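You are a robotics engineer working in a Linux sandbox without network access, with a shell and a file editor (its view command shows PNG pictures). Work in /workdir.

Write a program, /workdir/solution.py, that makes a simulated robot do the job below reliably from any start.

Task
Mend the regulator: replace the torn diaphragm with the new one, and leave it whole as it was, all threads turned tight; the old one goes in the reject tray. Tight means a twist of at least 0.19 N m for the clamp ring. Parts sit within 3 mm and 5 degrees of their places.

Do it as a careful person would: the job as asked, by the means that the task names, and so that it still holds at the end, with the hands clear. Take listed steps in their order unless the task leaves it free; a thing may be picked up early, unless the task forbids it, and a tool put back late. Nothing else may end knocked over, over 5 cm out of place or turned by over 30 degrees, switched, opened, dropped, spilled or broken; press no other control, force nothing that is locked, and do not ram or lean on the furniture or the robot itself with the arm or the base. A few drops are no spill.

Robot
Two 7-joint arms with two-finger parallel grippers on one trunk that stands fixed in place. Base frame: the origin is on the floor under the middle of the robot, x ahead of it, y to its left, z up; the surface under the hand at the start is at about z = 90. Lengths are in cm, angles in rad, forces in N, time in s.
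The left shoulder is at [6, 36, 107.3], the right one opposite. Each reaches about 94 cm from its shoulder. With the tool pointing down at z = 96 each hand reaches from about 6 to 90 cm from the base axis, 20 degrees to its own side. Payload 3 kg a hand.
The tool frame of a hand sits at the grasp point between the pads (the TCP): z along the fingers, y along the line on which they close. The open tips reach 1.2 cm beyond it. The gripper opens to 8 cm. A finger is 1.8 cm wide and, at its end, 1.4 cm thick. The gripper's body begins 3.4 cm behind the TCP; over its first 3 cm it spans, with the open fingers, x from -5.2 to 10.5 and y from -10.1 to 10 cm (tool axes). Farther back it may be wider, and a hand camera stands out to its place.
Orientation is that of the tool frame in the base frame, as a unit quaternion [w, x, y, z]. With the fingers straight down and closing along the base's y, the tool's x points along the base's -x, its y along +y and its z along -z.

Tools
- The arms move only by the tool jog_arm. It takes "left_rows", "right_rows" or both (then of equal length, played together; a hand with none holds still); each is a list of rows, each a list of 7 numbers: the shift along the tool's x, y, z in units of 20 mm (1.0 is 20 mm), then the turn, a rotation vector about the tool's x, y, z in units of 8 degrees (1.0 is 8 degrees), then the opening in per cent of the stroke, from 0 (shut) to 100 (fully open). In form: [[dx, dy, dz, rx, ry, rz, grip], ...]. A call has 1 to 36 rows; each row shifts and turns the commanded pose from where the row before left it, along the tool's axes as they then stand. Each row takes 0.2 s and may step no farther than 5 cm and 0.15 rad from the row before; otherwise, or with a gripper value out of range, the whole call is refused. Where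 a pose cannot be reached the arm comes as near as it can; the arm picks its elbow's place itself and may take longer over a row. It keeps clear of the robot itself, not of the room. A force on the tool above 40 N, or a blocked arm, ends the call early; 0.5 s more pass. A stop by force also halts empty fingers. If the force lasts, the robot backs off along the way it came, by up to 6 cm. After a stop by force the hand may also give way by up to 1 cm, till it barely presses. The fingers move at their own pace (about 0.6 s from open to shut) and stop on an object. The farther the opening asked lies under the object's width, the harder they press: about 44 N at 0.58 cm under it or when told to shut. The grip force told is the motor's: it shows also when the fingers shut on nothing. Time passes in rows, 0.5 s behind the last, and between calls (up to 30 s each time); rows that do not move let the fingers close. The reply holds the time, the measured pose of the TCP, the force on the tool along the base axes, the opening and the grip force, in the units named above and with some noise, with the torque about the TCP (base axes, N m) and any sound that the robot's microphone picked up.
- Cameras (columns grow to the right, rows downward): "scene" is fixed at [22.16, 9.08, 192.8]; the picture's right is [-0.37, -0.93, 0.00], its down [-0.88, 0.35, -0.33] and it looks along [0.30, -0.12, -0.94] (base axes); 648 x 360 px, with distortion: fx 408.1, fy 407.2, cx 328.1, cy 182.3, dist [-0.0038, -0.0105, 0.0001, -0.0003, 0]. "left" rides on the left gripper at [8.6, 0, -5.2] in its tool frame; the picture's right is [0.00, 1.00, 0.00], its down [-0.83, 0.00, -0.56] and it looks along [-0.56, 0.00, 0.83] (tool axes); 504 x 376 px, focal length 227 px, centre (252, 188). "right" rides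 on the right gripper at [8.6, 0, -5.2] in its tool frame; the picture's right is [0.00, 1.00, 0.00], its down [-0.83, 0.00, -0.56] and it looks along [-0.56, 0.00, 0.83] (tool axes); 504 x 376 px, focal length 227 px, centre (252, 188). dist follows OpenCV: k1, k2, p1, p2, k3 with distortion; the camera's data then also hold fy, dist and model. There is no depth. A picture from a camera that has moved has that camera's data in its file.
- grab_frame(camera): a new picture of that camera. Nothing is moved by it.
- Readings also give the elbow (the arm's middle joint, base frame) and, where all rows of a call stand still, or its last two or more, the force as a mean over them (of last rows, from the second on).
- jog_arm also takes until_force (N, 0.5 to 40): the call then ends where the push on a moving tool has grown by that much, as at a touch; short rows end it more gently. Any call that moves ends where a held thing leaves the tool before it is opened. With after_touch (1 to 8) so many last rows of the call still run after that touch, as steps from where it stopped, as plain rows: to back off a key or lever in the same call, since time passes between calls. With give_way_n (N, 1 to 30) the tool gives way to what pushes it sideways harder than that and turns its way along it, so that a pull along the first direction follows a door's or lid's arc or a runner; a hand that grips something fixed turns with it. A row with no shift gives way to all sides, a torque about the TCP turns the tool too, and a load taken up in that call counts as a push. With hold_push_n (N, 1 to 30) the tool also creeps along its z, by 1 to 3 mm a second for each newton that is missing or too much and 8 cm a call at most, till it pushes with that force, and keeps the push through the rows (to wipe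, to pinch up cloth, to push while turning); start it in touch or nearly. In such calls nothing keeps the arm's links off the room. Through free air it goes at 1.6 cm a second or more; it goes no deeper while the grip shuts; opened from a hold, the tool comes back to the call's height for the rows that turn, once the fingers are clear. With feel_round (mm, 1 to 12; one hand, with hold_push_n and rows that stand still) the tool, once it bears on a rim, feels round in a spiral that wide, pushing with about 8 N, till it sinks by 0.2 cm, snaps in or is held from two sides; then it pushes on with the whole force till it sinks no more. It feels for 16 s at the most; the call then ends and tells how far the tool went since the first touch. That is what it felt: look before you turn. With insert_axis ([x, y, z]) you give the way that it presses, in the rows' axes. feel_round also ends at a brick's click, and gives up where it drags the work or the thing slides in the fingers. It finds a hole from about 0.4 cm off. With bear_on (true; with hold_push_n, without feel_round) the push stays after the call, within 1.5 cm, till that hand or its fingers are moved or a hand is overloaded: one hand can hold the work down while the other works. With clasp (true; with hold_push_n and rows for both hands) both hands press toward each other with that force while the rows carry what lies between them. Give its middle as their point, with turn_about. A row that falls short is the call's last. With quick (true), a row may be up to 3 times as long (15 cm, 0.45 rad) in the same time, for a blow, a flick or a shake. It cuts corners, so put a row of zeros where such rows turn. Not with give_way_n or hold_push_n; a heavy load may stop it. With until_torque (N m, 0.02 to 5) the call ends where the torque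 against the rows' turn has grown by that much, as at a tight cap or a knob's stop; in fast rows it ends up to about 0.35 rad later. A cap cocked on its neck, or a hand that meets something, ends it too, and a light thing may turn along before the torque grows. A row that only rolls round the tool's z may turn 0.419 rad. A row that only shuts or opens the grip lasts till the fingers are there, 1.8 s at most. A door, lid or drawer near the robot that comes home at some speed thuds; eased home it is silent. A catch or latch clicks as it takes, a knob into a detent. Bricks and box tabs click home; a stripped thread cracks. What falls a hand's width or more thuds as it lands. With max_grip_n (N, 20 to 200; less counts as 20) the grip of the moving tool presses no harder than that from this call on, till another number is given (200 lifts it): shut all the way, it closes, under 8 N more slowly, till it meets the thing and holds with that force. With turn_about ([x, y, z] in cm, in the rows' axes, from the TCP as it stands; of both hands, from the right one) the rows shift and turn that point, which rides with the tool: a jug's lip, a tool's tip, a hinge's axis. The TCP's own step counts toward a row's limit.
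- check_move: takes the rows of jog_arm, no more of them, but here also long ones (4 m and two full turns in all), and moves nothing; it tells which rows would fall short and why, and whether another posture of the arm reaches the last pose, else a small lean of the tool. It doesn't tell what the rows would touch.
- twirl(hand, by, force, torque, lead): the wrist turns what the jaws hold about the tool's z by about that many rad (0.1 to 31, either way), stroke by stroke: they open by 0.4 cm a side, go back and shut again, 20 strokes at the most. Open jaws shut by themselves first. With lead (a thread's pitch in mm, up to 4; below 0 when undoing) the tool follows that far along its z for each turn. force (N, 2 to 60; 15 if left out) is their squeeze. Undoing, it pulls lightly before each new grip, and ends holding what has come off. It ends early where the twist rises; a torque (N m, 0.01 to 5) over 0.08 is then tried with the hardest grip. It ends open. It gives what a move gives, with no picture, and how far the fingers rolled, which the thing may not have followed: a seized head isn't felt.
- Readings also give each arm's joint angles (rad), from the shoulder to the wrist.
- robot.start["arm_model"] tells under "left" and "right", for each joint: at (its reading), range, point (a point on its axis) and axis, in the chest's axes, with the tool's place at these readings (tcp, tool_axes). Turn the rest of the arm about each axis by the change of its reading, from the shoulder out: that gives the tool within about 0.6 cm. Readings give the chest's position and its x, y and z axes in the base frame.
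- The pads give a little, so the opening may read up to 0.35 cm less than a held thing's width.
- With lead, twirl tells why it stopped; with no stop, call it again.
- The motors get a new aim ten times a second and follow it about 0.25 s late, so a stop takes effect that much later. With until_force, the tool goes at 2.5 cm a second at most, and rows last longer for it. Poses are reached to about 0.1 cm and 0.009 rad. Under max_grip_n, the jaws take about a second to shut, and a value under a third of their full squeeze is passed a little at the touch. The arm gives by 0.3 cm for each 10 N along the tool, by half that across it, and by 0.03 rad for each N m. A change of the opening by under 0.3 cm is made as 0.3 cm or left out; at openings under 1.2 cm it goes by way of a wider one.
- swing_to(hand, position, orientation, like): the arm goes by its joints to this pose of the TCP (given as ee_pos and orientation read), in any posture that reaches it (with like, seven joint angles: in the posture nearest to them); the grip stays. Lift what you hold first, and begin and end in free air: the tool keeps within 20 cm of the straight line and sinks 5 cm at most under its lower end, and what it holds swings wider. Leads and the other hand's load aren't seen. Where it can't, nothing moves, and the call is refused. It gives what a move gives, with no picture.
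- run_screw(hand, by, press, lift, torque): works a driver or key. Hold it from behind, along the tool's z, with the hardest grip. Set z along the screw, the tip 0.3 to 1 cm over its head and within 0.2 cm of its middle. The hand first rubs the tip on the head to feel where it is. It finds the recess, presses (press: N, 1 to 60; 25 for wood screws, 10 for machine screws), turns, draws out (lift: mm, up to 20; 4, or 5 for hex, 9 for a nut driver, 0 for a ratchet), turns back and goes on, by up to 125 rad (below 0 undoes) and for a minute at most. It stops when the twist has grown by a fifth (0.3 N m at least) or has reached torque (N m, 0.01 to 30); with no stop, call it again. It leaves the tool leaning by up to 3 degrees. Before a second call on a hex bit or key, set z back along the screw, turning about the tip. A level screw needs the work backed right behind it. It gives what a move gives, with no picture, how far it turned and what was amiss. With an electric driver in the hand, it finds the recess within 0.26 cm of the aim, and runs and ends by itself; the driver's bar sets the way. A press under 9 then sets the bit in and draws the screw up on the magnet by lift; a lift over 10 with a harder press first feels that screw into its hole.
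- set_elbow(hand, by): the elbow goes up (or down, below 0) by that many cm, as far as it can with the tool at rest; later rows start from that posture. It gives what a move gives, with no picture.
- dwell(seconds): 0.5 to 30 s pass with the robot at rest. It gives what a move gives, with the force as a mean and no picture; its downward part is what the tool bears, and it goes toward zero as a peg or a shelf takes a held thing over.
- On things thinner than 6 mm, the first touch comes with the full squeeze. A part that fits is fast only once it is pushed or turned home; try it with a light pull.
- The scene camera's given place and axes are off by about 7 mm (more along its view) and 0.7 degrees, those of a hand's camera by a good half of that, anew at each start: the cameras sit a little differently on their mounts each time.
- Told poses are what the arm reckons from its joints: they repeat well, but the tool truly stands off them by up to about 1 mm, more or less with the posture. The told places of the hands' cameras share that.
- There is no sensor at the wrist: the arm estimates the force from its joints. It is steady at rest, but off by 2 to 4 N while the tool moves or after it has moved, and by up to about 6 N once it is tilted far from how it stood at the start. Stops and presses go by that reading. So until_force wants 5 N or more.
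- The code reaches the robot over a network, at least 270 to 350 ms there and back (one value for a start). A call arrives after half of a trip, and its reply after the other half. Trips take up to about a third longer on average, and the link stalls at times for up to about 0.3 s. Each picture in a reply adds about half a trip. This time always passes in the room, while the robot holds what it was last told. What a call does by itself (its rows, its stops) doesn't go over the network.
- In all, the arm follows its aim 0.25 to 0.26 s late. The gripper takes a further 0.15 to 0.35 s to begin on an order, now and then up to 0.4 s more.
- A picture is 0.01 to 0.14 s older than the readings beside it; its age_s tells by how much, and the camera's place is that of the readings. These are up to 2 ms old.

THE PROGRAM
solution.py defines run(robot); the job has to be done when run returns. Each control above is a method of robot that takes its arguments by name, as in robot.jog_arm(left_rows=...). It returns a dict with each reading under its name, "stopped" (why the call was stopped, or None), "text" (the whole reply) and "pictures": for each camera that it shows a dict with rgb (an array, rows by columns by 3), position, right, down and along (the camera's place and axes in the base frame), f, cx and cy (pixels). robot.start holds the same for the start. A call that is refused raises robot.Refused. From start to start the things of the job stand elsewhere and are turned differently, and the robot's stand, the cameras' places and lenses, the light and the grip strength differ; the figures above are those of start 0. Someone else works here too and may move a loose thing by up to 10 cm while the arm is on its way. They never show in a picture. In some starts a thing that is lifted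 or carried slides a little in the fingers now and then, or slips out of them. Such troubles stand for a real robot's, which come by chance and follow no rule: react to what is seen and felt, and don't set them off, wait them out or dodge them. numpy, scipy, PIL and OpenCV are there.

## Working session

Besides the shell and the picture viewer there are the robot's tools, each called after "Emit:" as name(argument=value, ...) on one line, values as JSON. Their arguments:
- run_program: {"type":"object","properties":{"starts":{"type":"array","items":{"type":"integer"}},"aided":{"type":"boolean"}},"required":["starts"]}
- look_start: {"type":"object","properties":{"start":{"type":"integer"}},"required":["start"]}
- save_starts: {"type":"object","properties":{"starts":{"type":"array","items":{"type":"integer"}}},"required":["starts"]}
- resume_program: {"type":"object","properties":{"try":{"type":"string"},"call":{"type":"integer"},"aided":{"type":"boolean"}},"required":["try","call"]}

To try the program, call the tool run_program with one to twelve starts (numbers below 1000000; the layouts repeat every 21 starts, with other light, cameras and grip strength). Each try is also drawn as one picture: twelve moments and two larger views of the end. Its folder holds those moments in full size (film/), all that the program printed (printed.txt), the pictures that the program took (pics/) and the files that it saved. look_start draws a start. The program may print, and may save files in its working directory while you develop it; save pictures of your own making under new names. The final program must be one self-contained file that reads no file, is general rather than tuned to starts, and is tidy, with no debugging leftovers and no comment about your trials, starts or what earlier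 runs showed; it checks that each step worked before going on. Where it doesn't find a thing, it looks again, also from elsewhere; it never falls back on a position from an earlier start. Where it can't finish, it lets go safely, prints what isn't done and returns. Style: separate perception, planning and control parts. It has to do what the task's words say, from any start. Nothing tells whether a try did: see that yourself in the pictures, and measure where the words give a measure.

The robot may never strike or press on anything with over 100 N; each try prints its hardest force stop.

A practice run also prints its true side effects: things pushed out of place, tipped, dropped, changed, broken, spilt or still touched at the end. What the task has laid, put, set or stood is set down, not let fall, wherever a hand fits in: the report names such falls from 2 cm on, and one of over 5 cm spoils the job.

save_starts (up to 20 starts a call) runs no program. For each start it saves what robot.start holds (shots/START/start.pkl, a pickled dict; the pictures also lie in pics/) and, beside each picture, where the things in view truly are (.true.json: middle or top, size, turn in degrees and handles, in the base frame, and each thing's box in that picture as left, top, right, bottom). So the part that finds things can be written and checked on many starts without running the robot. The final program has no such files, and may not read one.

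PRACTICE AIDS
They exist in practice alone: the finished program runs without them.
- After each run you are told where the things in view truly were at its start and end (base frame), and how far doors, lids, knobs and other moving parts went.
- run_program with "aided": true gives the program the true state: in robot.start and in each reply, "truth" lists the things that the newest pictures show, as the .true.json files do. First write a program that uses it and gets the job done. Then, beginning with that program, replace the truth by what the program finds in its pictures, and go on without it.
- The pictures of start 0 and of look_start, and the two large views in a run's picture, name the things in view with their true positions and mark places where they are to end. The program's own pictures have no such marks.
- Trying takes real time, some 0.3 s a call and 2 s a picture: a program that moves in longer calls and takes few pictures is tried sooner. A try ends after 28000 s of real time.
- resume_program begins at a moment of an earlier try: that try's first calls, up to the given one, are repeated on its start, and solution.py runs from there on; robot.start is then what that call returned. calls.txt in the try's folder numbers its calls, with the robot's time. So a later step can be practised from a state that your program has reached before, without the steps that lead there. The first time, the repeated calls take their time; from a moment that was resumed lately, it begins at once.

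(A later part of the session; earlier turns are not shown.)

```bash
cd /workdir && cat src/e_plan.py src/g_job.py
```

```text
# ======================================================================================
# Planning
# ======================================================================================

SHOULDER = {"left": np.array([6.0, 36.0, 107.3]), "right": np.array([6.0, -36.0, 107.3])}
WRIST_REACH = 68.5
TILTS = (0, 5, 10, 15, 20)
JAW_PLAY = 1.6      # how much wider than a part the jaws open around it
ROUTE_GAP = 1.5     # what a moving hand keeps from the obstacles
LEANING = 7.0       # a part that is tilted more than this does not stand

# Palm, camera and wrist as boxes in the tool frame.
HAND = np.array([((-5.2, -10.4, -12.0), (5.2, 10.4, -3.4)),
                 ((5.2, -4.5, -10.0), (10.5, 4.5, -3.6)),
                 ((-6.0, -6.0, -32.0), (6.0, 6.0, -12.0))])
HAND_CORNERS = np.array([corner for box in HAND for corner in product(*box.T)])


def outward(side, point):
    return bearing(point - SHOULDER[side])


def azimuths(side, point):
    """The azimuths that the wrist takes easily at this point."""
    return 10 * round(outward(side, point) / 10) + np.arange(-100, 101, 10)


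def within_reach(side, stance, stretch=0.0):
    along = stance.rotation[:, 2]
    flange = stance.position - 20.7 * along - SHOULDER[side]
    return np.linalg.norm(flange - 8.8 * unit(flange - along * (flange @ along))) <= WRIST_REACH + stretch


def tips_below(tilt):
    """How far the lowest corner of the fingers lies under the grasp point."""
    return 1.2 * np.cos(np.radians(tilt)) + 0.9 * abs(np.sin(np.radians(tilt)))


def clearance(stance, opening, points, load=None):
    """The gap between the hand, with its load, and the obstacle points; for its body also the bench."""
    boxes = np.concatenate([HAND, finger_boxes(opening)] + ([] if load is None else [[load]]))
    rotation = stance.rotation
    local = (points - stance.position) @ rotation
    local = local[np.all(np.abs(local[:, :2]) < 15.0, axis=1)][:, None]
    outside = np.maximum(boxes[:, 0] - local, local - boxes[:, 1])
    gaps = np.linalg.norm(np.maximum(outside, 0), axis=2) + np.minimum(outside.max(axis=2), 0)
    return min(gaps.min(initial=4.0), stance.position[2] + (HAND_CORNERS @ rotation[2]).min() - BENCH)


def shape_points(part, pose):
    """Points on the skin of a part."""
    bodies = [Body("", ((part.radius, h),)) for h in np.linspace(0, part.height, int(part.height) + 2)]
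    if len(part.bodies) > 1 and part is not CAPPED:
        bodies = part.bodies
    return pose.foot + np.vstack([surface(body)[::4] for body in bodies]) @ frame_of(pose).T


def top_points(box, half_x, half_y, top):
    xs, ys = (np.linspace(-half, half, int(2 * half / 1.2) + 2) for half in (half_x, half_y))
    return box.centre + np.array(list(product(xs, ys, [top]))) @ turn(UP, box.azimuth).T


class Layout:
    """Where things are, as far as they have been seen."""

    def __init__(self, base, tray, leaflet, views):
        self.base, self.tray, self.leaflet, self.views = base, tray, leaflet, views
        self.poses = {}
        self.capped = True      # whether the plate is on the wide spring
        self.shunned = []       # spots of the bench that turned out to be taken

    @property
    def axis(self):
        return self.base.centre

    def seat(self, part):
        return self.axis + part.seat * UP

    def form(self, part):
        return CAPPED if part is WIDE and self.capped else part

    def over_cup(self, point):
        return np.linalg.norm((point - self.axis)[:2]) < 3.0 and point[2] > BENCH + 6.0

    def in_tray(self, point):
        return np.all(np.abs((point - self.tray.centre) @ turn(UP, self.tray.azimuth)) < TRAY)

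    def is_free(self, point):
        """Whether a loose part could be there: not in the regulator's pipes and not on the leaflet."""
        x, y, z = (point - self.axis) @ turn(UP, self.base.azimuth)
        depth, side, height = (point - self.leaflet.centre) @ turn(UP, self.leaflet.azimuth)
        in_pipes = abs(x) < 1.5 and abs(y) < 7.0 and 3.0 < z < 6.8
        printed = abs(side) < LEAFLET[1] and depth > LEAFLET[0] * (height / LEAFLET[2] - 1) - 0.4
        return not (in_pipes or printed)

    def obstacles(self, but=None, cup=True):
        """Points to stay clear of, without one part and, for work in the cup, without the regulator."""
        front = leaflet_front(np.linspace(-LEAFLET[1], LEAFLET[1], 22), np.linspace(0, 1, 14))
        points = [self.leaflet.centre + front @ turn(UP, self.leaflet.azimuth).T]
        tray = top_points(self.tray, *TRAY)
        points.append(tray[[not self.in_tray(point + 0.05 * (point - self.tray.centre) - UP) for point in tray]])
        if cup:
            points += [top_points(self.base, *size) for size in REGULATOR] + self.shunned
        for part, pose in self.poses.items():
            carried = part is but or (part is PLATE and self.form(but) is CAPPED)
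            if not carried and (cup or not self.over_cup(pose.foot)):
                points.append(shape_points(part, pose))
        return np.vstack(points)


def grasp(part, foot, azimuth, tilt):
    """The stance in which the jaws hold the part when it stands on this foot."""
    return Stance(foot + (part.grip + tips_below(tilt) - tips_below(0)) * UP, azimuth, tilt)


def rate_azimuths(side, stance, opening, rise, points):
    """Per azimuth in reach: how good it is to come down to the stance from so far above it."""
    rates = {}
    for azimuth in azimuths(side, stance.position):
        way = [replace(stance, azimuth=azimuth).raised(share * rise) for share in (0.0, 0.5, 1.0)]
        if within_reach(side, way[0]) and within_reach(side, way[-1]):
            gap = min(clearance(step, opening, points) for step in way)
            rates[azimuth] = min(gap, 2.0) + 4 * min(gap - 0.4, 0) - abs(azimuth - outward(side, stance.position)) / 200
    return rates


def rate_grasps(layout, side, part, foot, tilt):
    points = layout.obstacles(but=part, cup=not layout.over_cup(foot))
    return rate_azimuths(side, grasp(part, foot, 0, tilt), part.width + JAW_PLAY, part.hover - part.grip, points)


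@dataclass
class Carry:
    """How to move a standing part: one tilt for both ends, so that it stays upright."""
    rate: float
    tilt: float
    take_azimuth: float
    put_azimuth: float
    foot: np.ndarray


def plan_carry(layout, side, part, goals):
    """The best way to move the part to one of the goals, given as (preference, foot)."""
    plans = []
    for tilt in TILTS:
        takes = rate_grasps(layout, side, part, layout.poses[part].foot, tilt)
        for preference, foot in goals if takes else ():
            puts = rate_grasps(layout, side, part, foot, tilt)
            plans += [Carry(preference + takes[a] + puts[b] - abs(a - b) / 500 - tilt / 20, tilt, a, b, foot)
                      for a, b in product(takes, puts) if part is not BONNET or a == b]
        if any(plan.rate > goals[0][0] + 3.0 - tilt / 20 for plan in plans):
            break
    if not plans:
        raise Unfinished(f"the {side} hand does not reach the {part.name} or its place")
    return max(plans, key=lambda plan: plan.rate)


def free_spots(layout, part):
    """Bare spots of the bench to set the part on, best first, as (preference, foot).

    The old diaphragm needs one that the left hand reaches too, so the others keep to the right.
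    The tall bonnet stands well aside.
    """
    points = layout.obstacles(but=part)
    points = points[points[:, 2] < BENCH + 9.0, :2]
    spots = []
    for dx, dy in product(np.arange(-9.0, 4.0, 2.0), np.arange(-44.0, 19.0 if part is TORN else 0.0, 2.0)):
        foot = layout.axis + [dx, dy, 0.0]
        room = np.linalg.norm(points - foot[:2], axis=1).min() - part.radius
        off = abs(np.hypot(dx, dy) - (36.0 if part is BONNET else 0.0))
        if room >= 2.5 and not layout.in_tray(foot):
            spots.append((0.5 * min(room, 6.0) - 0.04 * off, foot))

    def usable(foot):
        return is_bare(layout.views, foot, part.radius + 1.5) and all(
            within_reach(side, grasp(part, foot, outward(side, foot), 10).raised(part.hover - part.grip))
            for side in (("left", "right") if part is TORN else ("right",)))

    chosen = []
    for preference, foot in sorted(spots, key=lambda spot: -spot[0]):
        if len(chosen) < 6 and all(np.linalg.norm(foot - other) > 3.0 for _, other in chosen) and usable(foot):
            chosen.append((preference, foot))
    if not chosen:
        raise Unfinished(f"there is no free spot for the {part.name}")
    return chosen


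def plan_route(side, start, goal, opening, points, load):
    """Corners of a way up, across and down that is clear of the obstacles and no higher than needed."""
    low, best = min(start.position[2], goal.position[2]), (-np.inf, None)
    for lift, pull in sorted(product(np.arange(0.0, 33.0, 1.5), (0.0, 7.0, 14.0)), key=sum):
        cost = (lift + pull) / 40
        if best[0] >= ROUTE_GAP - cost:
            break
        first, last = (end.raised(max(low + lift - end.position[2], 0.0)) for end in (start, goal))
        middle = Stance((first.position + last.position) / 2 - [pull, 0.0, 0.0],
                        (first.azimuth + last.azimuth) / 2, (first.tilt + last.tilt) / 2)
        way = first.path_to(middle, 1.5, 10.0) + middle.path_to(last, 1.5, 10.0)
        if all(within_reach(side, stance, 2.5) for stance in way + [first]) or best[1] is None:
            rate = min(ROUTE_GAP, *(clearance(stance, opening, points, load) for stance in way)) - cost
            if rate > best[0]:
                best = (rate, [first, middle, last, goal] if pull else [first, last, goal])
    return best[1]


def viewpoint(layout, side, point, height, swing):
    """A clear stance from which the hand sees the point, about so high over it and turned by the swing."""
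    points, ahead = layout.obstacles(), outward(side, point)
    for rise, back, share in sorted(product(range(0, 21, 2), range(0, 25, 3), (1.0, 0.6)), key=lambda way: way[0] + way[1] - 20 * way[2]):
        for tilt in TILTS:
            stance = Stance(point + (height + rise) * UP - back * heading(ahead), ahead + share * swing, tilt)
            if within_reach(side, stance):
                if clearance(stance, 8.0, points) > 1.5:
                    return stance
                break
    return None


@dataclass
class Righting:
    """How to take a leaning or fallen part, and at which tilt of the tool it is nearest to upright."""
    rate: float
    pose: Pose
    take: Stance
    width: float
    put_tilt: float


def lowest(part, hold, stance):
    """Height of the held part's lowest point."""
    return shape_points(part, hold.to_base(stance.position, stance.rotation))[:, 2].min()


def plan_rightings(layout, side, part):
    """Ways, best first, to swing the part toward upright about the line on which the jaws close."""
    seen = layout.poses[part]
    ground = max(shape_points(part, seen)[:, 2].min(), BENCH)
    points = layout.obstacles(but=part)
    plans = []
    for pose in [seen] + part.reversible * [Pose(seen.point(part.height), -seen.axis)]:
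        height, width = part.waist if pose.tilt > 45 else (part.grip - 0.4, part.width)
        ahead = outward(side, pose.foot)
        for sense, tilt in product((1, -1), range(-45, 30, 5)):
            offset = (bearing(sense * pose.axis) - ahead + 180) % 360 - 180
            take = Stance(pose.point(height), ahead + offset, tilt)
            take = take.at(take.position - 0.4 * take.rotation[:, 2])
            take = take.raised(max(ground + 0.12 + tips_below(tilt) - take.position[2], 0.0))
            if abs(offset) > 130 or not within_reach(side, take):
                continue
            gap = min(clearance(take.raised(rise), width + JAW_PLAY, points) for rise in (0.0, 2.0, 4.0))
            hold = pose.to_tool(take.position, take.rotation)
            for left in np.arange(0.0, pose.tilt, 3.0):
                put = Stance(np.zeros(3), 0.0, tilt + sense * (pose.tilt - left))
                put = put.raised(BENCH - lowest(part, hold, put))
                if clearance(put, width, np.empty((0, 3))) > 0.2 and put.position[2] - tips_below(put.tilt) > BENCH:
                    rate = min(gap, 0.8) + 5 * min(gap - 0.15, 0) - left / 8 - abs(offset) / 300 - abs(tilt) / 200
                    plans.append(Righting(rate, pose, take, width, put.tilt))
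                    break
    return sorted(plans, key=lambda plan: -plan.rate)


def set_down_stances(layout, side, part, hold, tilt):
    """Stances, best first, in which the held part just touches a free spot of the bench."""
    points, rated = layout.obstacles(but=part), []
    for preference, foot in free_spots(layout, part):
        stance = Stance(foot, 0.0, tilt)
        stance = stance.raised(max(BENCH - lowest(part, hold, stance), tips_below(tilt) + 0.1))
        rated += [(preference + rate, replace(stance, azimuth=azimuth))
                  for azimuth, rate in rate_azimuths(side, stance, part.waist[1] + JAW_PLAY, 5.0, points).items()]
    return [stance for _, stance in sorted(rated, key=lambda item: -item[0])]


def forms(part):
    return (CAPPED, WIDE) if part is WIDE else (part,)


def tidy(layout, part, pose):
    """The pose with a spring's upper end up and, if it is about upright, stood on what is under it."""
    if part.reversible and pose.tilt > 90:
        pose = Pose(pose.point(part.height), -pose.axis)
    if pose.tilt > LEANING:
        return pose
    foot = pose.point(part.bodies[-1].middle) - part.bodies[-1].middle * UP
    level = min((BENCH, BENCH + TRAY_FLOOR, BENCH + part.seat), key=lambda z: abs(z - foot[2]))
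    if level == BENCH + TRAY_FLOOR and not layout.in_tray(foot):
        level = BENCH
    return Pose(at_height(foot, level) if abs(level - foot[2]) < 0.35 else foot)


def knob_looks(foot):
    """Stances around and over the knob, varied enough to calibrate the right hand's camera."""
    top = foot + BONNET.height * UP
    ahead, stances = outward("right", top), []
    for swing, offset in ((0, (0, 0, 10)), (-75, (0, 0, 4)), (-35, (-3, 0, 6)), (0, (0, 0, 4)),
                          (35, (2, 3, 6)), (75, (0, 0, 4)), (20, (0, -5, 8))):
        choices = (Stance(top + turn(UP, ahead + swing) @ offset - back * heading(ahead), ahead + swing, tilt)
                   for back, tilt in product(range(0, 30), (0, 10, 20)))
        stances.append(next(filter(lambda stance: within_reach("right", stance), choices), None))
    return [stance for stance in stances if stance]


# ======================================================================================
# The job
# ======================================================================================

class Job:
    def __init__(self, robot):
        self.left, self.right = Arm(robot, "left"), Arm(robot, "right")
        self.layout = self.ring = None
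        self.handlers = {}

    def steps(self):
        return [("finding the regulator", self.survey),
                ("undoing the clamp ring", self.undo_ring),
                ("taking the regulator apart", self.dismantle),
                ("fitting the new diaphragm and the other parts", self.assemble),
                ("tightening the clamp ring", self.tighten_ring),
                ("putting the torn diaphragm in the reject tray", self.discard)]

    def survey(self):
        """Look over the bench from more and more places until the fixed things are found."""
        self.left.move(REST["left"])
        views = [self.left.look()]
        foot = tray = leaflet = None
        for count, (x, y, azimuth) in enumerate(((52, -20, 0), (56, -2, 0), (48, 12, 10), (58, -32, 20), (60, -12, -30))):
            self.right.move(Stance(np.array([x, y, 124.0]), azimuth))
            views.insert(0, self.right.look())
            foot, tray = find_knob(views), find_tray(views)
            if count and foot is not None:
                leaflet = find_leaflet(views, at_height(foot, BENCH))
            if tray and leaflet:
                break
        else:
            raise Unfinished("the regulator, the tray or the leaflet is nowhere to be seen")
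        axis = self.right.calibrate(knob_looks(foot), foot)
        for view in views[:-1]:
            view.remount(self.right.mount)
        self.layout = layout = Layout(find_base(views[:-1], axis), tray, find_leaflet(views, axis) or leaflet, views)
        layout.poses = {part: Pose(layout.seat(part)) for part in (BONNET, PLATE, WIDE, THIN, TORN)}
        self.handlers = {arm.side: Handler(arm, layout) for arm in (self.left, self.right)}
        self.ring = Ring(self.left, layout)
        new = max((find_standing(view, NEW, axis, 60.0) for view in views[:-1]), key=lambda sighting: sighting.likeness)
        if new.likeness > 0.5 and layout.is_free(new.pose.foot):
            layout.poses[NEW] = new.pose
        else:
            self.handlers["right"].search(NEW)
        self.rest(self.right)

    def rest(self, arm):
        self.handlers[arm.side].travel(REST[arm.side])

    def undo_ring(self):
        self.ring.undo()
        self.rest(self.left)

    def dismantle(self):
        layout = self.layout
        for part in (BONNET, WIDE, PLATE, THIN, TORN):
            if part is not PLATE or not layout.capped:
                self.handlers["right"].bring(part, lambda: free_spots(layout, part),
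                                             lambda pose: pose.foot[2] < BENCH + 0.3)

    def assemble(self):
        """Each part goes onto the one that guides it, and the diaphragm where the old one was."""
        layout = self.layout
        for part, guide in ((NEW, None), (THIN, NEW), (WIDE, NEW), (PLATE, WIDE), (BONNET, None)):
            seat = at_height(layout.poses[guide].foot, BENCH + part.seat) if guide else layout.seat(part)
            if part is not PLATE or not layout.capped:
                self.handlers["right"].bring(part, lambda: [(0.0, seat)],
                                             lambda pose: np.linalg.norm(pose.foot - layout.seat(part)) < 0.3)
        self.rest(self.right)

    def tighten_ring(self):
        self.ring.tighten()

    def tray_floor(self):
        """Look at the tray again, as it may have been moved, and give the middle of its floor."""
        layout, handler = self.layout, self.handlers["left"]
        for swing in (0, -40, 40):
            stance = viewpoint(layout, "left", layout.tray.centre, 22.0, swing)
            if stance:
                handler.travel(stance)
                tray = find_tray([self.left.look()])
                if tray:
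                    layout.tray = tray
                    return tray.centre + TRAY_FLOOR * UP
        raise Unfinished("the reject tray is nowhere to be seen")

    def discard(self):
        layout = self.layout
        for _ in range(3):
            floor = self.tray_floor()
            if layout.in_tray(layout.poses[TORN].foot):
                self.rest(self.left)
                return
            self.handlers["left"].bring(TORN, lambda: [(0.0, floor)], lambda pose: layout.in_tray(pose.foot))
        raise Unfinished("the torn diaphragm is not in the tray")

    def stand_down(self):
        """Let go of whatever is held and take the hands away."""
        for side, handler in self.handlers.items():
            try:
                if side == "left" and self.ring.engaged:
                    self.ring.leave()
                if handler.part:
                    handler.recover()
                self.rest(handler.arm)
            except Unfinished as reason:
                print(f"The {side} hand could not get clear: {reason}.")


def run(robot):
    job = Job(robot)
    steps = job.steps()
    for index, (_, step) in enumerate(steps):
        try:
            step()
        except (Unfinished, robot.Refused) as reason:
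            print(f"Stopped: {reason}. Not done: " + "; ".join(name for name, _ in steps[index:]) + ".")
            job.stand_down()
            return
    print("The regulator is mended.")
```

```bash
cd /workdir && cat src/f_control.py
```

```text
# ======================================================================================
# Control
# ======================================================================================

REST = {"left": Stance(np.array([42.0, 40.0, 125.0])), "right": Stance(np.array([42.0, -45.0, 125.0]))}


class Arm:
    """One arm with its hand and camera."""

    def __init__(self, robot, side):
        self.robot, self.side, self.reply = robot, side, robot.start
        self.aim = (self.position, self.rotation)
        self.stance = Stance(self.position, bearing(-self.rotation[:, 0]))
        self.opening = 8.0
        self.holding = None     # the opening at which the jaws took hold of a part
        colour = np.median(robot.start["pictures"][side]["rgb"].reshape(-1, 3), axis=0)
        self.cast, self.mount = (colour / colour.mean()).astype(np.float32), np.zeros(6)

    def reading(self, name):
        return np.array(self.reply[f"{self.side}_{name}"], float)

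    @property
    def position(self):
        return self.reading("ee_pos")

    @property
    def rotation(self):
        return Rotation.from_quat(np.roll(self.reading("orientation"), -1)).as_matrix()

    @property
    def width(self):
        return float(self.reading("gripper_width"))

    def rows(self, stances):
        """The rows that lead through the stances, and the pose at which they end."""
        (position, rotation), rows = self.aim, []
        for stance in stances:
            shift = np.round(rotation.T @ (stance.position - position), 2)
            twist = np.round(Rotation.from_matrix(rotation.T @ stance.rotation).as_rotvec(), 4)
            rows.append([float(value) for value in (*shift / 2.0, *np.degrees(twist) / 8.0, self.opening / 0.08)])
            position, rotation = position + rotation @ shift, rotation @ Rotation.from_rotvec(twist).as_matrix()
        return {f"{self.side}_rows": rows}, (position, rotation)

    def can_reach(self, corners):
        way = [step for start, goal in zip([self.stance] + corners, corners) for step in start.path_to(goal, 15.0, 25.0)]
        return "fall short" not in self.robot.check_move(**self.rows(way[:36])[0])["text"]

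    def follow(self, stances, **options):
        """Go through the stances; tells whether a touch ended the move early."""
        for first in range(0, len(stances), 36):
            rows, self.aim = self.rows(stances[first:first + 36])
            self.reply = self.robot.jog_arm(**rows, **options)
            self.stance = stances[first:first + 36][-1]
            stop = self.reply["stopped"]
            short = np.linalg.norm(self.position - self.stance.position) > 1.0
            if stop or short:
                self.settle(stances[first:first + 36])
            if self.holding and (self.width < self.holding - 0.4 or "left the tool" in (stop or "")):
                self.holding = None
                raise Setback("the part slipped out of the jaws")
            if stop and "until_force" in options:
                return True
            if stop or short:
                raise Setback(f"the {self.side} arm was held up: {stop or 'out of reach'}")
        return False

    def settle(self, stances):
        """Take the pose at which the arm stopped, somewhere along the stances, as the new aim."""
        self.aim = (self.position, self.rotation)
        nearest = min(stances, key=lambda stance: np.linalg.norm(stance.rotation - self.rotation))
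        around = [replace(nearest, azimuth=nearest.azimuth + spin, tilt=nearest.tilt + swing)
                  for spin, swing in product(range(-30, 31, 2), repeat=2)]
        self.stance = min(around, key=lambda stance: np.linalg.norm(stance.rotation - self.rotation)).at(self.position)

    def move(self, *corners, step=3.0, **options):
        """Go straight from corner to corner, with a row at rest at each."""
        way = [stance for start, goal in zip((self.stance,) + corners, corners)
               for stance in start.path_to(goal, step) + [goal]]
        return self.follow(way, **options)

    def open(self, opening):
        self.holding = None
        if self.opening != min(opening, 8.0):
            self.opening = min(opening, 8.0)
            self.follow([self.stance])

    def shut(self, squeeze=200):
        self.opening = 0.0
        self.follow([self.stance], max_grip_n=squeeze)

    def swing(self, stance, posture):
        """Go by the joints to the stance, in the posture nearest to the given one."""
        quaternion = np.roll(Rotation.from_matrix(stance.rotation).as_quat(), 1)
        self.reply = self.robot.swing_to(hand=self.side, position=stance.position.tolist(),
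                                         orientation=quaternion.tolist(), like=posture)
        self.aim, self.stance = (stance.position, stance.rotation), stance
        if self.reply["stopped"] or np.linalg.norm(self.position - stance.position) > 2.0:
            self.settle([stance])
            raise Unfinished(f"the {self.side} arm could not swing round")

    def look(self):
        picture = self.robot.grab_frame(camera=self.side)["pictures"][self.side]
        return View(picture, self.width, self.cast, self.mount)

    def calibrate(self, stances, foot):
        """Look at the knob from the stances, correct the camera by that and return the regulator's axis."""
        views = []
        for stance in stances:
            self.move(stance, stance)
            views.append(self.look())
        foot, mount, support = calibrate(views, foot)
        if support < 0.6:
            raise Unfinished(f"the {self.side} hand does not see the knob clearly")
        self.mount = mount
        return at_height(foot, BENCH)


class Handler:
    """Finds, takes and sets down the loose parts with one arm."""

    def __init__(self, arm, layout):
        self.arm, self.layout = arm, layout
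        self.part = self.hold = None    # the part in the jaws and its pose in the tool frame

    def travel(self, goal):
        self.arm.move(*self.route(goal), step=2.0 if self.part else 3.0)

    def route(self, goal):
        load = None
        if self.part:
            skin = shape_points(self.layout.form(self.part), self.hold)
            load = (skin.min(axis=0), skin.max(axis=0))
        opening = max(self.arm.width, self.arm.opening)
        return plan_route(self.arm.side, self.arm.stance, goal, opening, self.layout.obstacles(but=self.part), load)

    def note(self, part, sighting):
        self.layout.poses[part] = sighting.pose
        if part is WIDE:
            self.layout.capped = sighting.part is CAPPED
            if self.layout.capped:
                self.layout.poses[PLATE] = Pose(sighting.pose.point(PLATE_RISE), sighting.pose.axis)

    def observe(self, part, azimuth, tilt):
        """Look down at the part where it should stand; tells whether it does, and else finds where it is."""
        due = self.layout.poses[part].foot
        self.travel(Stance(due + part.hover * UP, azimuth, tilt))
        view, within = self.arm.look(), 11.0 if due[2] < BENCH + 1.0 else 0.5
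        sighting = max((find_standing(view, form, due, within) for form in forms(part)), key=lambda s: s.likeness)
        shift = np.linalg.norm(sighting.pose.foot - due)
        if sighting.likeness > 0.65 and (shift < 0.35 or due[2] < BENCH + 1.0):
            self.note(part, sighting)
            return shift < 0.35
        self.search(part)
        return False

    def circle(self, part, point, height, wanted):
        """Look at the point from three sides for the part, in whatever attitude."""
        views = []
        for swing in (-55, 0, 55):
            stance = viewpoint(self.layout, self.arm.side, point, height, swing)
            if stance:
                self.travel(stance)
                views.append(self.arm.look())
        found = [find_lying(views, form, wanted) for form in forms(part)]
        return max(filter(None, found), key=lambda sighting: sighting.likeness, default=None)

    def search(self, part):
        """Find a part that is not where it was: first around that place, then along the bench."""
        layout, rejected = self.layout, []
        last = layout.poses.pop(part).point(part.bodies[-1].middle) if part in layout.poses else layout.axis
        aside = (-25, 0, -45, 20) if self.arm.side == "right" else (20, 0)
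        stations = [(last, 9.0)] + [(at_height(last, BENCH), 20.0)] + [(layout.axis + [-4, dy, 0], 22.0) for dy in aside]
        self.arm.open(8.0)
        for point, height in stations:
            rough = self.circle(part, point, height, lambda at: layout.is_free(at) and all(
                np.linalg.norm(at - other) > 1.5 for other in rejected))
            if rough is None or rough.likeness < 0.45:
                continue
            point = rough.pose.point(part.bodies[-1].middle)
            close = self.circle(part, point, 8.0, lambda at: layout.is_free(at) and np.linalg.norm(at - point) < 6.0)
            if close and close.likeness > 0.62:
                self.note(part, replace(close, pose=tidy(layout, part, close.pose)))
                return
            rejected.append(point)
        raise Unfinished(f"the {part.name} is nowhere to be seen")

    def take(self, part, pose, stance, width):
        arm = self.arm
        arm.open(width + JAW_PLAY)
        if arm.move(stance, step=0.5, until_force=12):
            raise Setback(f"the fingers met something on their way to the {part.name}")
        arm.shut()
        if abs(arm.width - width) > 0.35:
            raise Setback(f"the jaws missed the {part.name}")
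        arm.holding, self.part = arm.width, part
        self.hold = pose.to_tool(arm.position, arm.rotation)
        self.hold.foot[1] = 0.0
        if arm.move(stance.raised(part.lead if self.layout.over_cup(pose.foot) else 2.0), step=0.5, until_force=20):
            raise Setback(f"the {part.name} does not come off")

    def check_hold(self):
        """Look at the held part; tells whether it still hangs straight, and notes how far it has slid."""
        sighting = find_in_hand(self.arm.look(), self.layout.form(self.part), self.hold)
        if sighting.likeness < 0.4 or angle_between(sighting.pose.axis, self.hold.axis) > 5.0:
            return False
        slide = (sighting.pose.foot - self.hold.foot) @ self.hold.axis
        if abs(slide) > 0.25:
            self.hold = Pose(self.hold.point(slide), self.hold.axis)
        return True

    def held_pose(self):
        return self.hold.to_base(self.arm.position, self.arm.rotation)

    def release(self):
        arm, part = self.arm, self.part
        self.note(part, Sighting(self.layout.form(part), tidy(self.layout, part, self.held_pose()), 1.0))
        self.part = None
        arm.open(arm.width + JAW_PLAY)
        arm.move(arm.stance.raised(3.0), step=1.0)

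    def put(self, foot, azimuth, tilt):
        """Set the held part down, or into its seat, feeling for the way in where it meets an edge."""
        arm, part, seat = self.arm, self.part, self.layout.over_cup(foot)
        stance, lead = Stance(foot, azimuth, tilt), part.lead if seat else 1.5
        self.travel(stance.at(foot - stance.rotation @ self.hold.foot).raised(lead + 1.0))
        if not self.check_hold():
            raise Setback(f"the {part.name} has turned in the jaws")
        stance = stance.at(foot - stance.rotation @ self.hold.foot)
        arm.move(stance.raised(lead), step=0.5)
        stance = stance.at(stance.position + 0.5 * at_height(foot - self.held_pose().foot, 0.0))
        offsets = [radius * heading(azimuth + 180 * side + 60 * k) for radius in (0.14, 0.28) for k in range(3) for side in (0, 1)]
        for offset in [0.0] + (offsets if seat else []):
            goal = stance.at(stance.position + offset)
            arm.move(goal.at(at_height(goal.position, arm.stance.position[2])))
            arm.move(goal.raised(-0.15), step=0.2, until_force=9)
            if self.held_pose().foot[2] - foot[2] < (0.25 if seat else 0.6):
                self.release()
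                self.note(part, Sighting(self.layout.form(part), Pose(foot), 1.0))
                return
            arm.move(arm.stance.raised(0.6), step=0.5)
        if not seat:
            self.layout.shunned.append(shape_points(part, Pose(foot)))
        raise Setback(f"the {part.name} does not go down into its place")

    def lay_down(self, tilt):
        """Lower the held part onto a free spot of the bench, with the tool at this tilt, and let go."""
        arm = self.arm
        for stance in set_down_stances(self.layout, arm.side, self.part, self.hold, tilt)[:40]:
            corners = self.route(stance.raised(3.0))
            if arm.can_reach(corners + [stance]):
                arm.move(*corners, step=2.0)
                arm.move(stance.raised(-0.1), step=0.2, until_force=7)
                self.release()
                return
        raise Unfinished(f"there is no way to set the {self.part.name} down")

    def recover(self):
        """After a setback: get clear, with empty jaws."""
        arm = self.arm
        try:
            if self.part and arm.holding:
                arm.move(arm.stance.raised(1.0), step=0.5)
                self.lay_down(arm.stance.tilt)
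                return
        except Setback:
            pass
        if self.part:
            self.layout.poses[self.part] = Pose(at_height(arm.position, BENCH))
            self.part = None
        arm.open(arm.width + JAW_PLAY)
        arm.move(arm.stance.raised(3.0), step=1.0)

    def stand_up(self, part):
        for plan in plan_rightings(self.layout, self.arm.side, part)[:12]:
            corners = self.route(plan.take.raised(4.0))
            if self.arm.can_reach(corners + [plan.take]):
                self.arm.move(*corners)
                self.take(part, plan.pose, plan.take, plan.width)
                self.lay_down(plan.put_tilt)
                self.search(part)
                return
        raise Unfinished(f"the fallen {part.name} is out of reach")

    def bring(self, part, goals, arrived):
        """Move the part to one of goals() until it is seen at a pose that arrived(pose) accepts."""
        layout, failures = self.layout, 0
        for _ in range(24):
            try:
                if layout.poses[part].tilt > LEANING:
                    self.stand_up(part)
                    continue
                plan = plan_carry(layout, self.arm.side, part, goals())
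                self.arm.open(part.width + 3.0)
                if not self.observe(part, plan.take_azimuth, plan.tilt):
                    continue
                pose = layout.poses[part]
                if arrived(pose):
                    return
                self.take(part, pose, grasp(part, pose.foot, plan.take_azimuth, plan.tilt), part.width)
                self.put(plan.foot, plan.put_azimuth, plan.tilt)
                if self.observe(part, plan.put_azimuth, plan.tilt) and arrived(layout.poses[part]):
                    return
            except Setback as setback:
                print(f"Trying again: {setback}.")
                self.recover()
                failures += 1
                if failures > 5:
                    break
        raise Unfinished(f"the {part.name} would not go where it belongs")


class Ring:
    """Turns the clamp ring with the left hand, from the side, stroke by stroke."""

    WIDTH = 6.0
    PITCH = 0.15
    TIGHT_HEIGHT = BENCH + 8.8      # of the grasp point
    TURN_PER_TORQUE = 1.72          # degrees by which the arm gives for each N m
    TIGHT = 0.3                     # N m over the twist of the running thread
    SIDE_POSTURE = [0.44, 0.4, 0.41, 1.96, -1.57, 1.06, -0.94]
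    TOP_POSTURE = [0.134, -0.312, 0.115, 1.737, 0.035, 1.717, 0.248]

    def __init__(self, arm, layout):
        self.arm, self.layout = arm, layout
        self.axis = None        # the regulator's axis as this arm finds it
        self.undone = 0.0       # degrees from tight
        self.engaged = False    # whether the arm is in its sideways posture
        # The azimuths between which the hand swings about the axis.
        self.first = -20.0
        self.last = next((end for end in range(50, 20, -5) if within_reach("left", self.stance(end, 3.0, 7.0))), 20)

    def stance(self, azimuth, up=0.0, back=0.0):
        """The hand pointing along the azimuth at the ring, 25 degrees down, its camera on top."""
        height = self.TIGHT_HEIGHT + self.PITCH * self.undone / 360 + up
        stance = Stance(at_height(self.layout.axis if self.axis is None else self.axis, height), azimuth + 180.0, -65.0)
        return stance.at(stance.position - 0.34 * stance.rotation[:, 2] - back * heading(azimuth))

    def sweep(self, to):
        start = self.arm.stance.azimuth - 180.0
        count = int(np.ceil(abs(to - start) / 6.0)) + 1
        self.arm.follow([self.stance(azimuth) for azimuth in np.linspace(start, to, count + 1)[1:]])

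    def enter(self):
        arm, axis = self.arm, self.layout.axis
        arm.open(7.6)
        arm.move(Stance(axis + [-15.0, 18.0, 35.0]))
        arm.swing(Stance(axis + [-8.0, -3.0, 24.0], 200.0, -65.0), self.SIDE_POSTURE)
        self.engaged = True
        arm.move(self.stance(20, 8.0, 8.5))
        if self.axis is None:
            looks = ((20, 8.0, 8.5), (self.last, 3.0, 7.0), (15, 3.0, 5.0), (self.first, 3.0, 7.0), (15, 0.5, 8.0))
            self.axis = arm.calibrate([self.stance(*look) for look in looks], self.layout.seat(BONNET))
        arm.move(self.stance(15, 0.5, 8.0))
        arm.move(self.stance(15), step=1.5)

    def leave(self):
        arm, axis = self.arm, self.layout.axis
        arm.open(7.6)
        if np.linalg.norm((arm.position - axis)[:2]) < 2.0:
            self.sweep(20)
        arm.move(self.stance(20, 0.5, 8.0), step=1.5)
        arm.move(arm.stance.at(axis + [-10.0, -4.0, 26.0]))
        arm.swing(Stance(axis + [-15.0, 25.0, 35.0]), self.TOP_POSTURE)
        self.engaged = False

    def grip(self, azimuth, squeeze):
        self.arm.open(7.4)
        self.sweep(azimuth)
        self.arm.shut(squeeze)
        if abs(self.arm.width - self.WIDTH) > 0.5:
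            raise Unfinished("the clamp ring is not where it should be")

    def comes_up(self):
        """Pull lightly on the held ring; tells whether it rises."""
        arm, azimuth = self.arm, self.arm.stance.azimuth - 180.0
        height, force = arm.position[2], arm.reading("force")[2]
        arm.follow([self.stance(azimuth, up) for up in (0.25, 0.5, 0.5, 0.5)])
        free = arm.position[2] - height > 0.3 and arm.reading("force")[2] - force > -7.0
        arm.follow([self.stance(azimuth, up) for up in (0.25, 0.0)])
        return free

    def unscrew(self):
        free = 0
        for _ in range(40):
            self.grip(self.first, 200)
            self.undone += 0.0 if free else self.last - self.first
            self.sweep(self.last)
            free = free + 1 if self.comes_up() else 0
            if free == 2:
                return
        raise Unfinished("the clamp ring does not come off")

    def twist(self):
        """The twist against tightening, by the arm's torque reading and by how far it gives, with their offsets."""
        give = bearing(self.arm.rotation[:, 2]) - (self.arm.stance.azimuth - 180.0)
        return (self.arm.reading("ft_torque")[2] + give / self.TURN_PER_TORQUE) / 2

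    def screw_down(self):
        """Turn the ring until, for a whole stroke, its twist stays well over that of the running thread."""
        checks = np.linspace(self.last, self.first, 5)
        usual, excess = {azimuth: [] for azimuth in checks[1:]}, []
        self.arm.open(7.4)
        for _ in range(2):
            self.sweep(self.last)
            for azimuth in checks[1:]:
                self.sweep(azimuth)
                usual[azimuth].append(self.twist())
        while self.undone > -700:
            self.grip(self.last, 30 if self.undone > -200 else 200)
            for before, azimuth in zip(checks, checks[1:]):
                self.sweep(azimuth)
                self.undone -= before - azimuth
                twist = self.twist()
                excess.append(twist - np.mean(usual[azimuth][-3:]))
                if excess[-1] < 0.7 * self.TIGHT:
                    usual[azimuth].append(twist)
                if len(excess) >= 4 and np.mean(excess[-4:]) > self.TIGHT and min(excess[-4:]) > self.TIGHT / 2:
                    return
        raise Unfinished("the clamp ring does not get tight")

    def undo(self):
        self.enter()
        self.unscrew()
        self.leave()

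    def tighten(self):
        """Screw the ring down; if it binds long before it is as far down as it was, undo it and begin again."""
        self.enter()
        for _ in range(3):
            self.screw_down()
            if self.undone < 250:
                self.leave()
                return
            self.unscrew()
        raise Unfinished("the clamp ring binds before it is home")
```

```bash
cd /workdir && cat dev/harness.py dev/sum.sh dev/dv.py
```

```text
# ---- development harness
import pickle as _pickle, time as _time
np.set_printoptions(precision=2, suppress=True, linewidth=220)
_LOG, _STATE = [], dict(truth={}, t=0.0, depth=0)
_F = open('trace.txt', 'w')
_TN = {'bonnet': 'regulator bonnet'}
def _p(*a): print('%6.1f' % _STATE['t'], '  ' * _STATE['depth'] + ' '.join(str(x) for x in a), file=_F, flush=True)
def _s(x):
    if isinstance(x, Part): return x.name + ('+' if x is CAPPED else '')
    if isinstance(x, Pose): return 'P(%s t%.0f b%.0f)' % (x.foot, x.tilt, bearing(x.axis))
    if isinstance(x, Stance): return 'S(%s az%.0f t%.0f)' % (x.position, x.azimuth, x.tilt)
    if isinstance(x, Sighting):
        t = _STATE['truth'].get(_TN.get(x.part.name, x.part.name))
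        return 'Sight(%s %s L%.2f%s)' % (_s(x.part), _s(x.pose), x.likeness, '' if not t else ' true %s z%s t%s' % (t['centre'][:2], t['foot_top_z'][0], t['tilt']))
    if isinstance(x, Carry): return 'Carry(r%.1f t%d %d->%d %s)' % (x.rate, x.tilt, x.take_azimuth, x.put_azimuth, x.foot)
    if isinstance(x, (list, tuple)): return '[' + ' '.join(_s(i) for i in x[:4]) + ']'
    if isinstance(x, (float, np.floating)): return '%.2f' % x
    if isinstance(x, (np.ndarray, int, np.integer, str, bool, np.bool_, Box)) or x is None: return str(x)
    return ''
def _trace(owner, name, enter=True):
    f = getattr(owner, name) if owner else globals()[name]
    def g(*a, **k):
        if enter: _p(name, *[_s(x) for x in a])
        _STATE['depth'] += 1
        try: r = f(*a, **k)
        except Exception as e:
            _p('!!', name, type(e).__name__, str(e)[:200]); raise
        finally: _STATE['depth'] -= 1
        if r is not None or not enter: _p(name, '->', _s(r))
        return r
    setattr(owner, name, g) if owner else globals().__setitem__(name, g)
for _n in ('note', 'observe', 'search', 'take', 'put', 'lay_down', 'recover', 'stand_up', 'bring', 'release'): _trace(Handler, _n)
for _n in ('circle', 'route'): _trace(Handler, _n, False)
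for _n in ('undo', 'tighten', 'unscrew', 'screw_down', 'leave'): _trace(Ring, _n)
for _n in ('plan_carry', 'find_in_hand', 'calibrate', 'find_knob', 'find_tray', 'find_leaflet', 'find_base'): _trace(None, _n, False)
_trace(Arm, 'can_reach', False)
_twist = Ring.twist
_TW = open('twist.txt', 'w')
def _tw(self):
    r = _twist(self); print('%.0f az %.0f twist %.2f T %.2f w %.2f' % (self.undone, self.arm.stance.azimuth - 180, r, self.arm.reading('ft_torque')[2], self.arm.width), file=_TW, flush=True); return r
Ring.twist = _tw
_look = Arm.look
def _lk(self):
    v = _look(self); _LOG[-1].update(w=self.width, cast=self.cast, mount=self.mount); _p('look', len(_LOG) - 1, self.side, 'err', self.position - self.aim[0], np.degrees(Rotation.from_matrix(self.rotation @ self.aim[1].T).as_rotvec())); return v
Arm.look = _lk
class _Proxy:
    def __init__(s, robot): s.robot, s.start, s.Refused = robot, robot.start, robot.Refused; _STATE['truth'].update({t['name']: t for t in robot.start.get('truth') or [] if 'centre' in t})
    def __getattr__(s, name):
        def call(**k):
            r = getattr(s.robot, name)(**k)
            _STATE['t'] = r.get('time', _STATE['t'])
            if name == 'grab_frame':
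                _STATE['truth'] = {t['name']: t for t in r.get('truth') or [] if 'centre' in t}
                _LOG.append(dict(side=k['camera'], pic=r['pictures'][k['camera']], truth=r.get('truth'), t=_STATE['t']))
            side = 'left' if 'left_rows' in k or k.get('hand') == 'left' else 'right'
            if r.get('stopped'): _p('STOP', r['stopped'][:100], r.get(side + '_ee_pos'), r.get(side + '_force'), r.get(side + '_gripper_width'))
            elif name == 'jog_arm' and 'max_grip_n' in k and side == 'right': _p('shut', r[side + '_gripper_width'])
            return r
        return call
_run = run
def run(robot):
    try: (globals().get('experiment') or _run)(_Proxy(robot))
    finally: _pickle.dump(_LOG, open('log.pkl', 'wb'))
#!/bin/bash
cd /workdir/runs
for d in $1_start*; do echo "== $d $(tail -n1 $d/twist.txt | cut -d' ' -f1)"; grep "STOP\|!! [a-z_]* [A-Z]\|search \|stand_up\|observe -> False\|INJECT" $d/trace.txt | grep -v "!! \(bring\|put\|take\|observe\) Setback the part" | sed 's/  */ /g; s/stopped in row [0-9]* (\(left\|right\) hand): //' | cut -c1-${2:-150} | head -${3:-14}; done
import sys, pickle, glob, numpy as np, cv2, types
from PIL import Image
np.set_printoptions(precision=2, suppress=True, linewidth=200)
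src = ''.join(open(f).read() for f in sorted(glob.glob('/workdir/src/[a-z]_*.py')))
S = types.ModuleType('S'); sys.modules['S'] = S; exec(compile(src, 'S', 'exec'), S.__dict__)
globals().update({k: v for k, v in S.__dict__.items() if not k.startswith('__')})
NAMES = {'regulator bonnet': BONNET, 'spring plate': PLATE, 'wide spring': WIDE, 'thin spring': THIN, 'torn diaphragm': TORN, 'new diaphragm': NEW}
def load(run): return pickle.load(open(f'/workdir/runs/{run}/log.pkl', 'rb'))
def T(l): return {t['name']: t for t in l['truth'] if 'centre' in t}
def tpose(t): return Pose(np.array([*t['centre'][:2], t['foot_top_z'][0]], float))
def cast_of(pic):
    c = np.median(pic['rgb'].reshape(-1, 3), axis=0); return (c / c.mean()).astype(np.float32)
def overlay(view, items, size=60, scale=4, centre=None):
    img = np.clip(view.rgb * 110, 0, 255).astype(np.uint8)
    part, pose = items[0]
    c = np.round(view.project(pose.point(np.mean([h for b in part.bodies for r, h in b.circles]))) if centre is None else centre).astype(int)
    pad = cv2.copyMakeBorder(img, 400, 400, 400, 400, cv2.BORDER_CONSTANT)
    c = np.clip(c, -200, 700)
    crop = cv2.resize(pad[c[1] + 400 - size:c[1] + 400 + size, c[0] + 400 - size:c[0] + 400 + size], None, fx=scale, fy=scale, interpolation=cv2.INTER_CUBIC)
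    for part, pose in items:
        for body, pts, px, n in outlines(view, part, pose):
            for u in px: cv2.circle(crop, tuple(np.round((u - c + size + 0.5) * scale - 0.5).astype(int)), 1, (0, 255, 0), -1)
    return crop[::-1, ::-1]
def sheet(ims, cols, out='/tmp/m.png', cell=None):
    if cell: ims = [cv2.resize(np.ascontiguousarray(i), (cell, cell), interpolation=cv2.INTER_AREA) for i in ims]
    h = max(i.shape[0] for i in ims); w = max(i.shape[1] for i in ims)
    W = np.zeros((h * ((len(ims) + cols - 1) // cols), w * cols, 3), np.uint8)
    for k, i in enumerate(ims): W[k // cols * h:k // cols * h + i.shape[0], k % cols * w:k % cols * w + i.shape[1]] = i
    Image.fromarray(W).save(out)
RUNS = ['021_start%d' % i for i in (1, 2, 3, 7, 8, 10, 11, 14)]
_C = {}
def calibrated(run):
    L = load(run); out = {}
    for side, tag in (('right', 'cal'), ('left', 'side')):
        ls = [l for l in L if l['tag'] == tag]
        if tag == 'side': ls = ls[1:5]
        cast = cast_of(L[0]['pic'] if side == 'right' else ls[0]['pic'])
        views = [View(l['pic'], l['w'], cast, np.zeros(6)) for l in ls]
        foot = tpose(T(L[0])['regulator bonnet']).foot
        def arrange(v):
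            for view in views:
                view.remount(v[2:8]); yield view, BONNET, Pose(foot + [v[0], v[1], 0])
        v, sup = fit_outlines(arrange, [1, 1, .4, .4, 1, .5, .5, .5], (25, 12, 6, 3, 2, 1.5))
        out[side] = (cast, v[2:], v[:2])
    for l in L: l['view'] = View(l['pic'], l['w'], *out[l['side']][:2]); l['axis_err'] = out[l['side']][2]
    return L
def view_of(l): return View(l['pic'], l['w'], l['cast'], l['mount'])
```

```bash
cd /workdir/runs && ls | tail -30; grep -n -B14 -A12 "left the tool" 025_start22/trace.txt | cut -c1-220; grep -n -B14 -A6 "left the tool" 025_start28/trace.txt | cut -c1-220
```

```text
021_start13
021_start14
021_start17
021_start18
021_start2
021_start3
021_start5
021_start7
021_start8
022_start10
023_start16
023_start17
023_start2
023_start5
024_start16
024_start17
024_start2
024_start5
025_start21
025_start22
025_start24
025_start25
025_start27
025_start28
025_start30
025_start31
025_start33
025_start35
025_start36
025_start40
132- 462.0     look 29 right err [-0.01 -0.   -0.01] [ 0.    0.   -0.34]
133- 462.0     note  new diaphragm Sight(new diaphragm P([60.13 -2.98 97.6 ] t0 b0) L0.83 true [60.1, -3.0] z97.6 t0)
134- 462.0   observe -> True
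135- 462.0 bring  thin spring  
136- 462.0   plan_carry -> Carry(r2.5 t0 0->30 [60.13 -2.98 98.25])
137- 463.9   observe  thin spring 0 0
138- 463.9     route -> [S([ 60.05  -3.01 105.1 ] az30 t0) S([ 59.16 -22.93  97.5 ] az0 t0) S([ 59.16 -22.93  97.5 ] az0 t0)]
139- 467.3     look 30 right err [-0.01 -0.   -0.01] [0.12 0.   0.12]
140- 467.3     note  thin spring Sight(thin spring P([ 59.18 -22.97  90.  ] t0 b0) L0.97 true [59.1, -23.0] z90.0 t0)
141- 467.3   observe -> True
142- 467.3   take  thin spring P([ 59.18 -22.97  90.  ] t0 b0) S([ 59.18 -22.97  91.8 ] az0 t0) 1.52
143- 474.1     shut 1.55
144- 475.9   put  [60.13 -2.98 98.25] 30 0
145- 475.9     route -> [S([ 59.18 -22.97  96.8 ] az0 t0) S([ 60.14  -2.97 103.22] az30 t0) S([ 60.14  -2.97 103.22] az30 t0)]
146: 479.1     STOP stopped in row 13 (right hand): the held thing left the tool; the commanded pose is now the measured [60.0, -5.52, 102.42] [0.4, 0.1, 0.6] 0.0
147- 479.1     !! put Setback the part slipped out of the jaws
148- 479.1   recover 
149- 482.3   plan_carry -> Carry(r-13.2 t20 90->30 [60.13 -2.98 98.25])
150- 483.9   observe  thin spring 90 20
151- 483.9     route -> [S([ 60.    -5.52 105.42] az25 t0) S([ 60.    -5.52 102.  ] az90 t20) S([60.   -5.52 97.5 ] az90 t20)]
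152- 488.0     !! observe Setback the right arm was held up: out of reach
153- 488.0   recover 
154- 490.5     !! recover Setback the right arm was held up: out of reach
155- 490.5   !! bring Setback the right arm was held up: out of reach
156- 490.5 route -> [S([ 42.  40. 125.] az0 t0) S([ 42.  40. 125.] az0 t0) S([ 42.  40. 125.] az0 t0)]
157- 492.6 route -> [S([ 60.03  -5.51 100.51] az90 t20) S([ 42. -45. 125.] az0 t0) S([ 42. -45. 125.] az0 t0)]
69- 365.6     look 20 right err [-0.02 -0.02  0.06] [-0.02  0.11  0.03]
70- 365.6     note  wide spring Sight(wide spring+ P([ 55.93 -18.01  90.  ] t0 b0) L0.91 true [56.0, -18.0] z90.0 t0)
71- 365.6   observe -> True
72- 365.6 bring  thin spring  
73- 365.6   plan_carry -> Carry(r4.8 t0 30->40 [ 65.89 -18.    90.  ])
74- 368.2   observe  thin spring 30 0
75- 368.2     route -> [S([ 55.89 -18.    98.  ] az20 t0) S([ 64.89   2.   105.75] az30 t0) S([ 64.89   2.   105.75] az30 t0)]
76- 371.6     look 21 right err [-0.04 -0.   -0.04] [-0.11 -0.03 -0.09]
77- 371.6     note  thin spring Sight(thin spring P([64.9   2.02 98.25] t0 b0) L0.97 true [65.0, 2.0] z98.2 t0)
78- 371.6   observe -> True
79- 371.6   take  thin spring P([64.9   2.02 98.25] t0 b0) S([ 64.9    2.02 100.05] az30 t0) 1.52
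80- 378.2     shut 1.51
81- 380.1   put  [ 65.89 -18.    90.  ] 40 0
82- 380.1     route -> [S([ 64.9    2.02 103.31] az30 t0) S([ 65.85 -18.03 103.31] az40 t0) S([ 65.85 -18.03  94.31] az40 t0)]
83: 384.4     STOP stopped in row 17 (right hand): the held thing left the tool; the commanded pose is now the measured [65.86, -18.0, 98.72] [-0.4, 0.8, -0.1] 0.0
84- 384.4     !! put Setback the part slipped out of the jaws
85- 384.4   recover 
86- 387.6   plan_carry -> Carry(r3.6 t0 40->40 [ 65.89 -18.    90.  ])
87- 390.5   observe  thin spring 40 0
88- 390.5     route -> [S([ 65.86 -18.   101.72] az40 t0) S([ 65.86 -18.    97.5 ] az40 t0) S([ 65.86 -18.    97.5 ] az40 t0)]
89- 392.7     look 22 right err [ 0.01  0.02 -0.01] [-0.   -0.   -0.01]
```

```bash
cd /workdir/runs && ls 025_start22 025_start22/film; tail -n 12 025_start22/calls.txt | cut -c1-250; grep -h "find_in_hand.*thin" 02[45]_start*/trace.txt | cut -c1-120
```

```text
025_start22:
calls.txt
film
film.png
log.pkl
pics
printed.txt
solution.py
trace.txt
twist.txt

025_start22/film:
00_0s.png
01_24s.png
02_50s.png
03_74s.png
04_98s.png
05_126s.png
06_172s.png
07_217s.png
08_271s.png
09_335s.png
10_420s.png
11_498s.png
229 469.2 s jog_arm
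230 472.6 s jog_arm
231 474.1 s jog_arm
232 475.9 s jog_arm
233 479.1 s jog_arm
234 480.7 s jog_arm
235 482.3 s jog_arm
236 483.9 s jog_arm
237 488.0 s jog_arm
238 490.5 s jog_arm
239 492.6 s jog_arm
240 497.8 s jog_arm
 394.2     find_in_hand -> Sight(thin spring P([0.35 0.06 1.89] t170 b-179) L0.86 true [73.0, -14.9] z92.5 t0)
 488.9     find_in_hand -> Sight(thin spring P([0.33 0.05 1.86] t170 b180) L0.88 true [70.0, 7.1] z101.4 t0)
 452.6     find_in_hand -> Sight(thin spring P([-0.06 -0.01  1.83] t179 b12) L0.83 true [66.0, -32.0] z92.5 t0)
 542.3     find_in_hand -> Sight(thin spring P([0.03 0.01 1.88] t179 b-8) L0.86 true [74.9, -8.0] z101.4 t0)
 387.6     find_in_hand -> Sight(thin spring P([ 0.02 -0.01  1.79] t179 b-167) L0.91 true [51.0, -24.0] z92.5 t0)
 484.6     find_in_hand -> Sight(thin spring P([-0.01  0.    1.88] t180 b7) L0.96 true [59.9, 1.9] z101.5 t0)
 426.3     find_in_hand -> Sight(thin spring P([-0.    0.02  1.81] t180 b106) L0.88 true [61.0, -20.0] z92.5 t0)
 514.3     find_in_hand -> Sight(thin spring P([0.04 0.03 1.79] t180 b94) L0.94 true [70.1, -8.0] z101.5 t0)
 388.3     find_in_hand -> Sight(thin spring P([ 0.03 -0.01  1.9 ] t180 b-68) L0.93 true [50.9, -26.9] z92.5 t0)
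 478.4     find_in_hand -> Sight(thin spring P([0.01 0.01 1.88] t180 b-124) L0.93 true [60.0, -2.9] z101.5 t1)
 389.4     find_in_hand -> Sight(thin spring P([0.07 0.04 1.81] t180 b170) L0.93 true [59.1, -22.9] z92.5 t0)
 409.5     find_in_hand -> Sight(thin spring P([ 0.04 -0.02  1.82] t179 b175) L0.97 true [61.0, -13.0] z92.5 t0)
 541.5     find_in_hand -> Sight(thin spring P([-0.06 -0.02  1.85] t180 b-7) L0.89 true [70.0, -3.0] z101.5 t0)
 393.8     find_in_hand -> Sight(thin spring P([0.04 0.02 1.83] t180 b175) L0.95 true [63.0, -29.0] z92.5 t0)
 489.6     find_in_hand -> Sight(thin spring P([0.01 0.02 1.9 ] t180 b-155) L0.94 true [69.9, -3.1] z101.5 t0)
 394.2     find_in_hand -> Sight(thin spring P([-0.05 -0.02  1.82] t180 b-11) L0.94 true [62.9, -22.9] z92.5 t0)
 486.6     find_in_hand -> Sight(thin spring P([-0.01 -0.02  1.85] t180 b148) L0.94 true [59.9, -2.9] z101.4 t0)
 391.7     find_in_hand -> Sight(thin spring P([-0.02  0.01  1.78] t180 b120) L0.96 true [61.0, -29.1] z92.5 t0)
 484.2     find_in_hand -> Sight(thin spring P([ 0.04 -0.    1.86] t180 b91) L0.83 true [69.9, -3.2] z101.5 t0)
 401.5     find_in_hand -> Sight(thin spring P([-0.06  0.03  1.79] t180 b-111) L0.96 true [51.0, -15.0] z92.5 t0)
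 495.4     find_in_hand -> Sight(thin spring P([-0.03  0.    1.89] t180 b-1) L0.90 true [59.9, -3.0] z101.5 t1)
 404.6     find_in_hand -> Sight(thin spring P([0.2  0.03 1.85] t174 b-179) L0.94 true [51.0, -45.0] z92.5 t0)
 503.1     find_in_hand -> Sight(thin spring P([0.01 0.04 1.86] t179 b11) L0.78 true [60.1, -3.0] z101.5 t0)
 389.5     find_in_hand -> Sight(thin spring P([0.02 0.03 1.72] t180 b-110) L0.94 true [51.0, -31.0] z92.5 t0)
 485.4     find_in_hand -> Sight(thin spring P([0.03 0.06 1.9 ] t179 b-10) L0.80 true [59.9, -3.0] z101.5 t0)
 400.2     find_in_hand -> Sight(thin spring P([-0.04 -0.03  1.76] t180 b15) L0.89 true [55.9, -27.0] z92.5 t0)
 495.2     find_in_hand -> Sight(thin spring P([-0.01 -0.03  1.79] t180 b0) L0.93 true [65.0, -3.0] z101.4 t0)
 401.3     find_in_hand -> Sight(thin spring P([-0.01  0.01  1.78] t180 b156) L0.96 true [61.0, -25.1] z92.5 t0)
 494.4     find_in_hand -> Sight(thin spring P([-0.07 -0.02  1.84] t179 b32) L0.91 true [69.9, -3.2] z101.4 t0)
```

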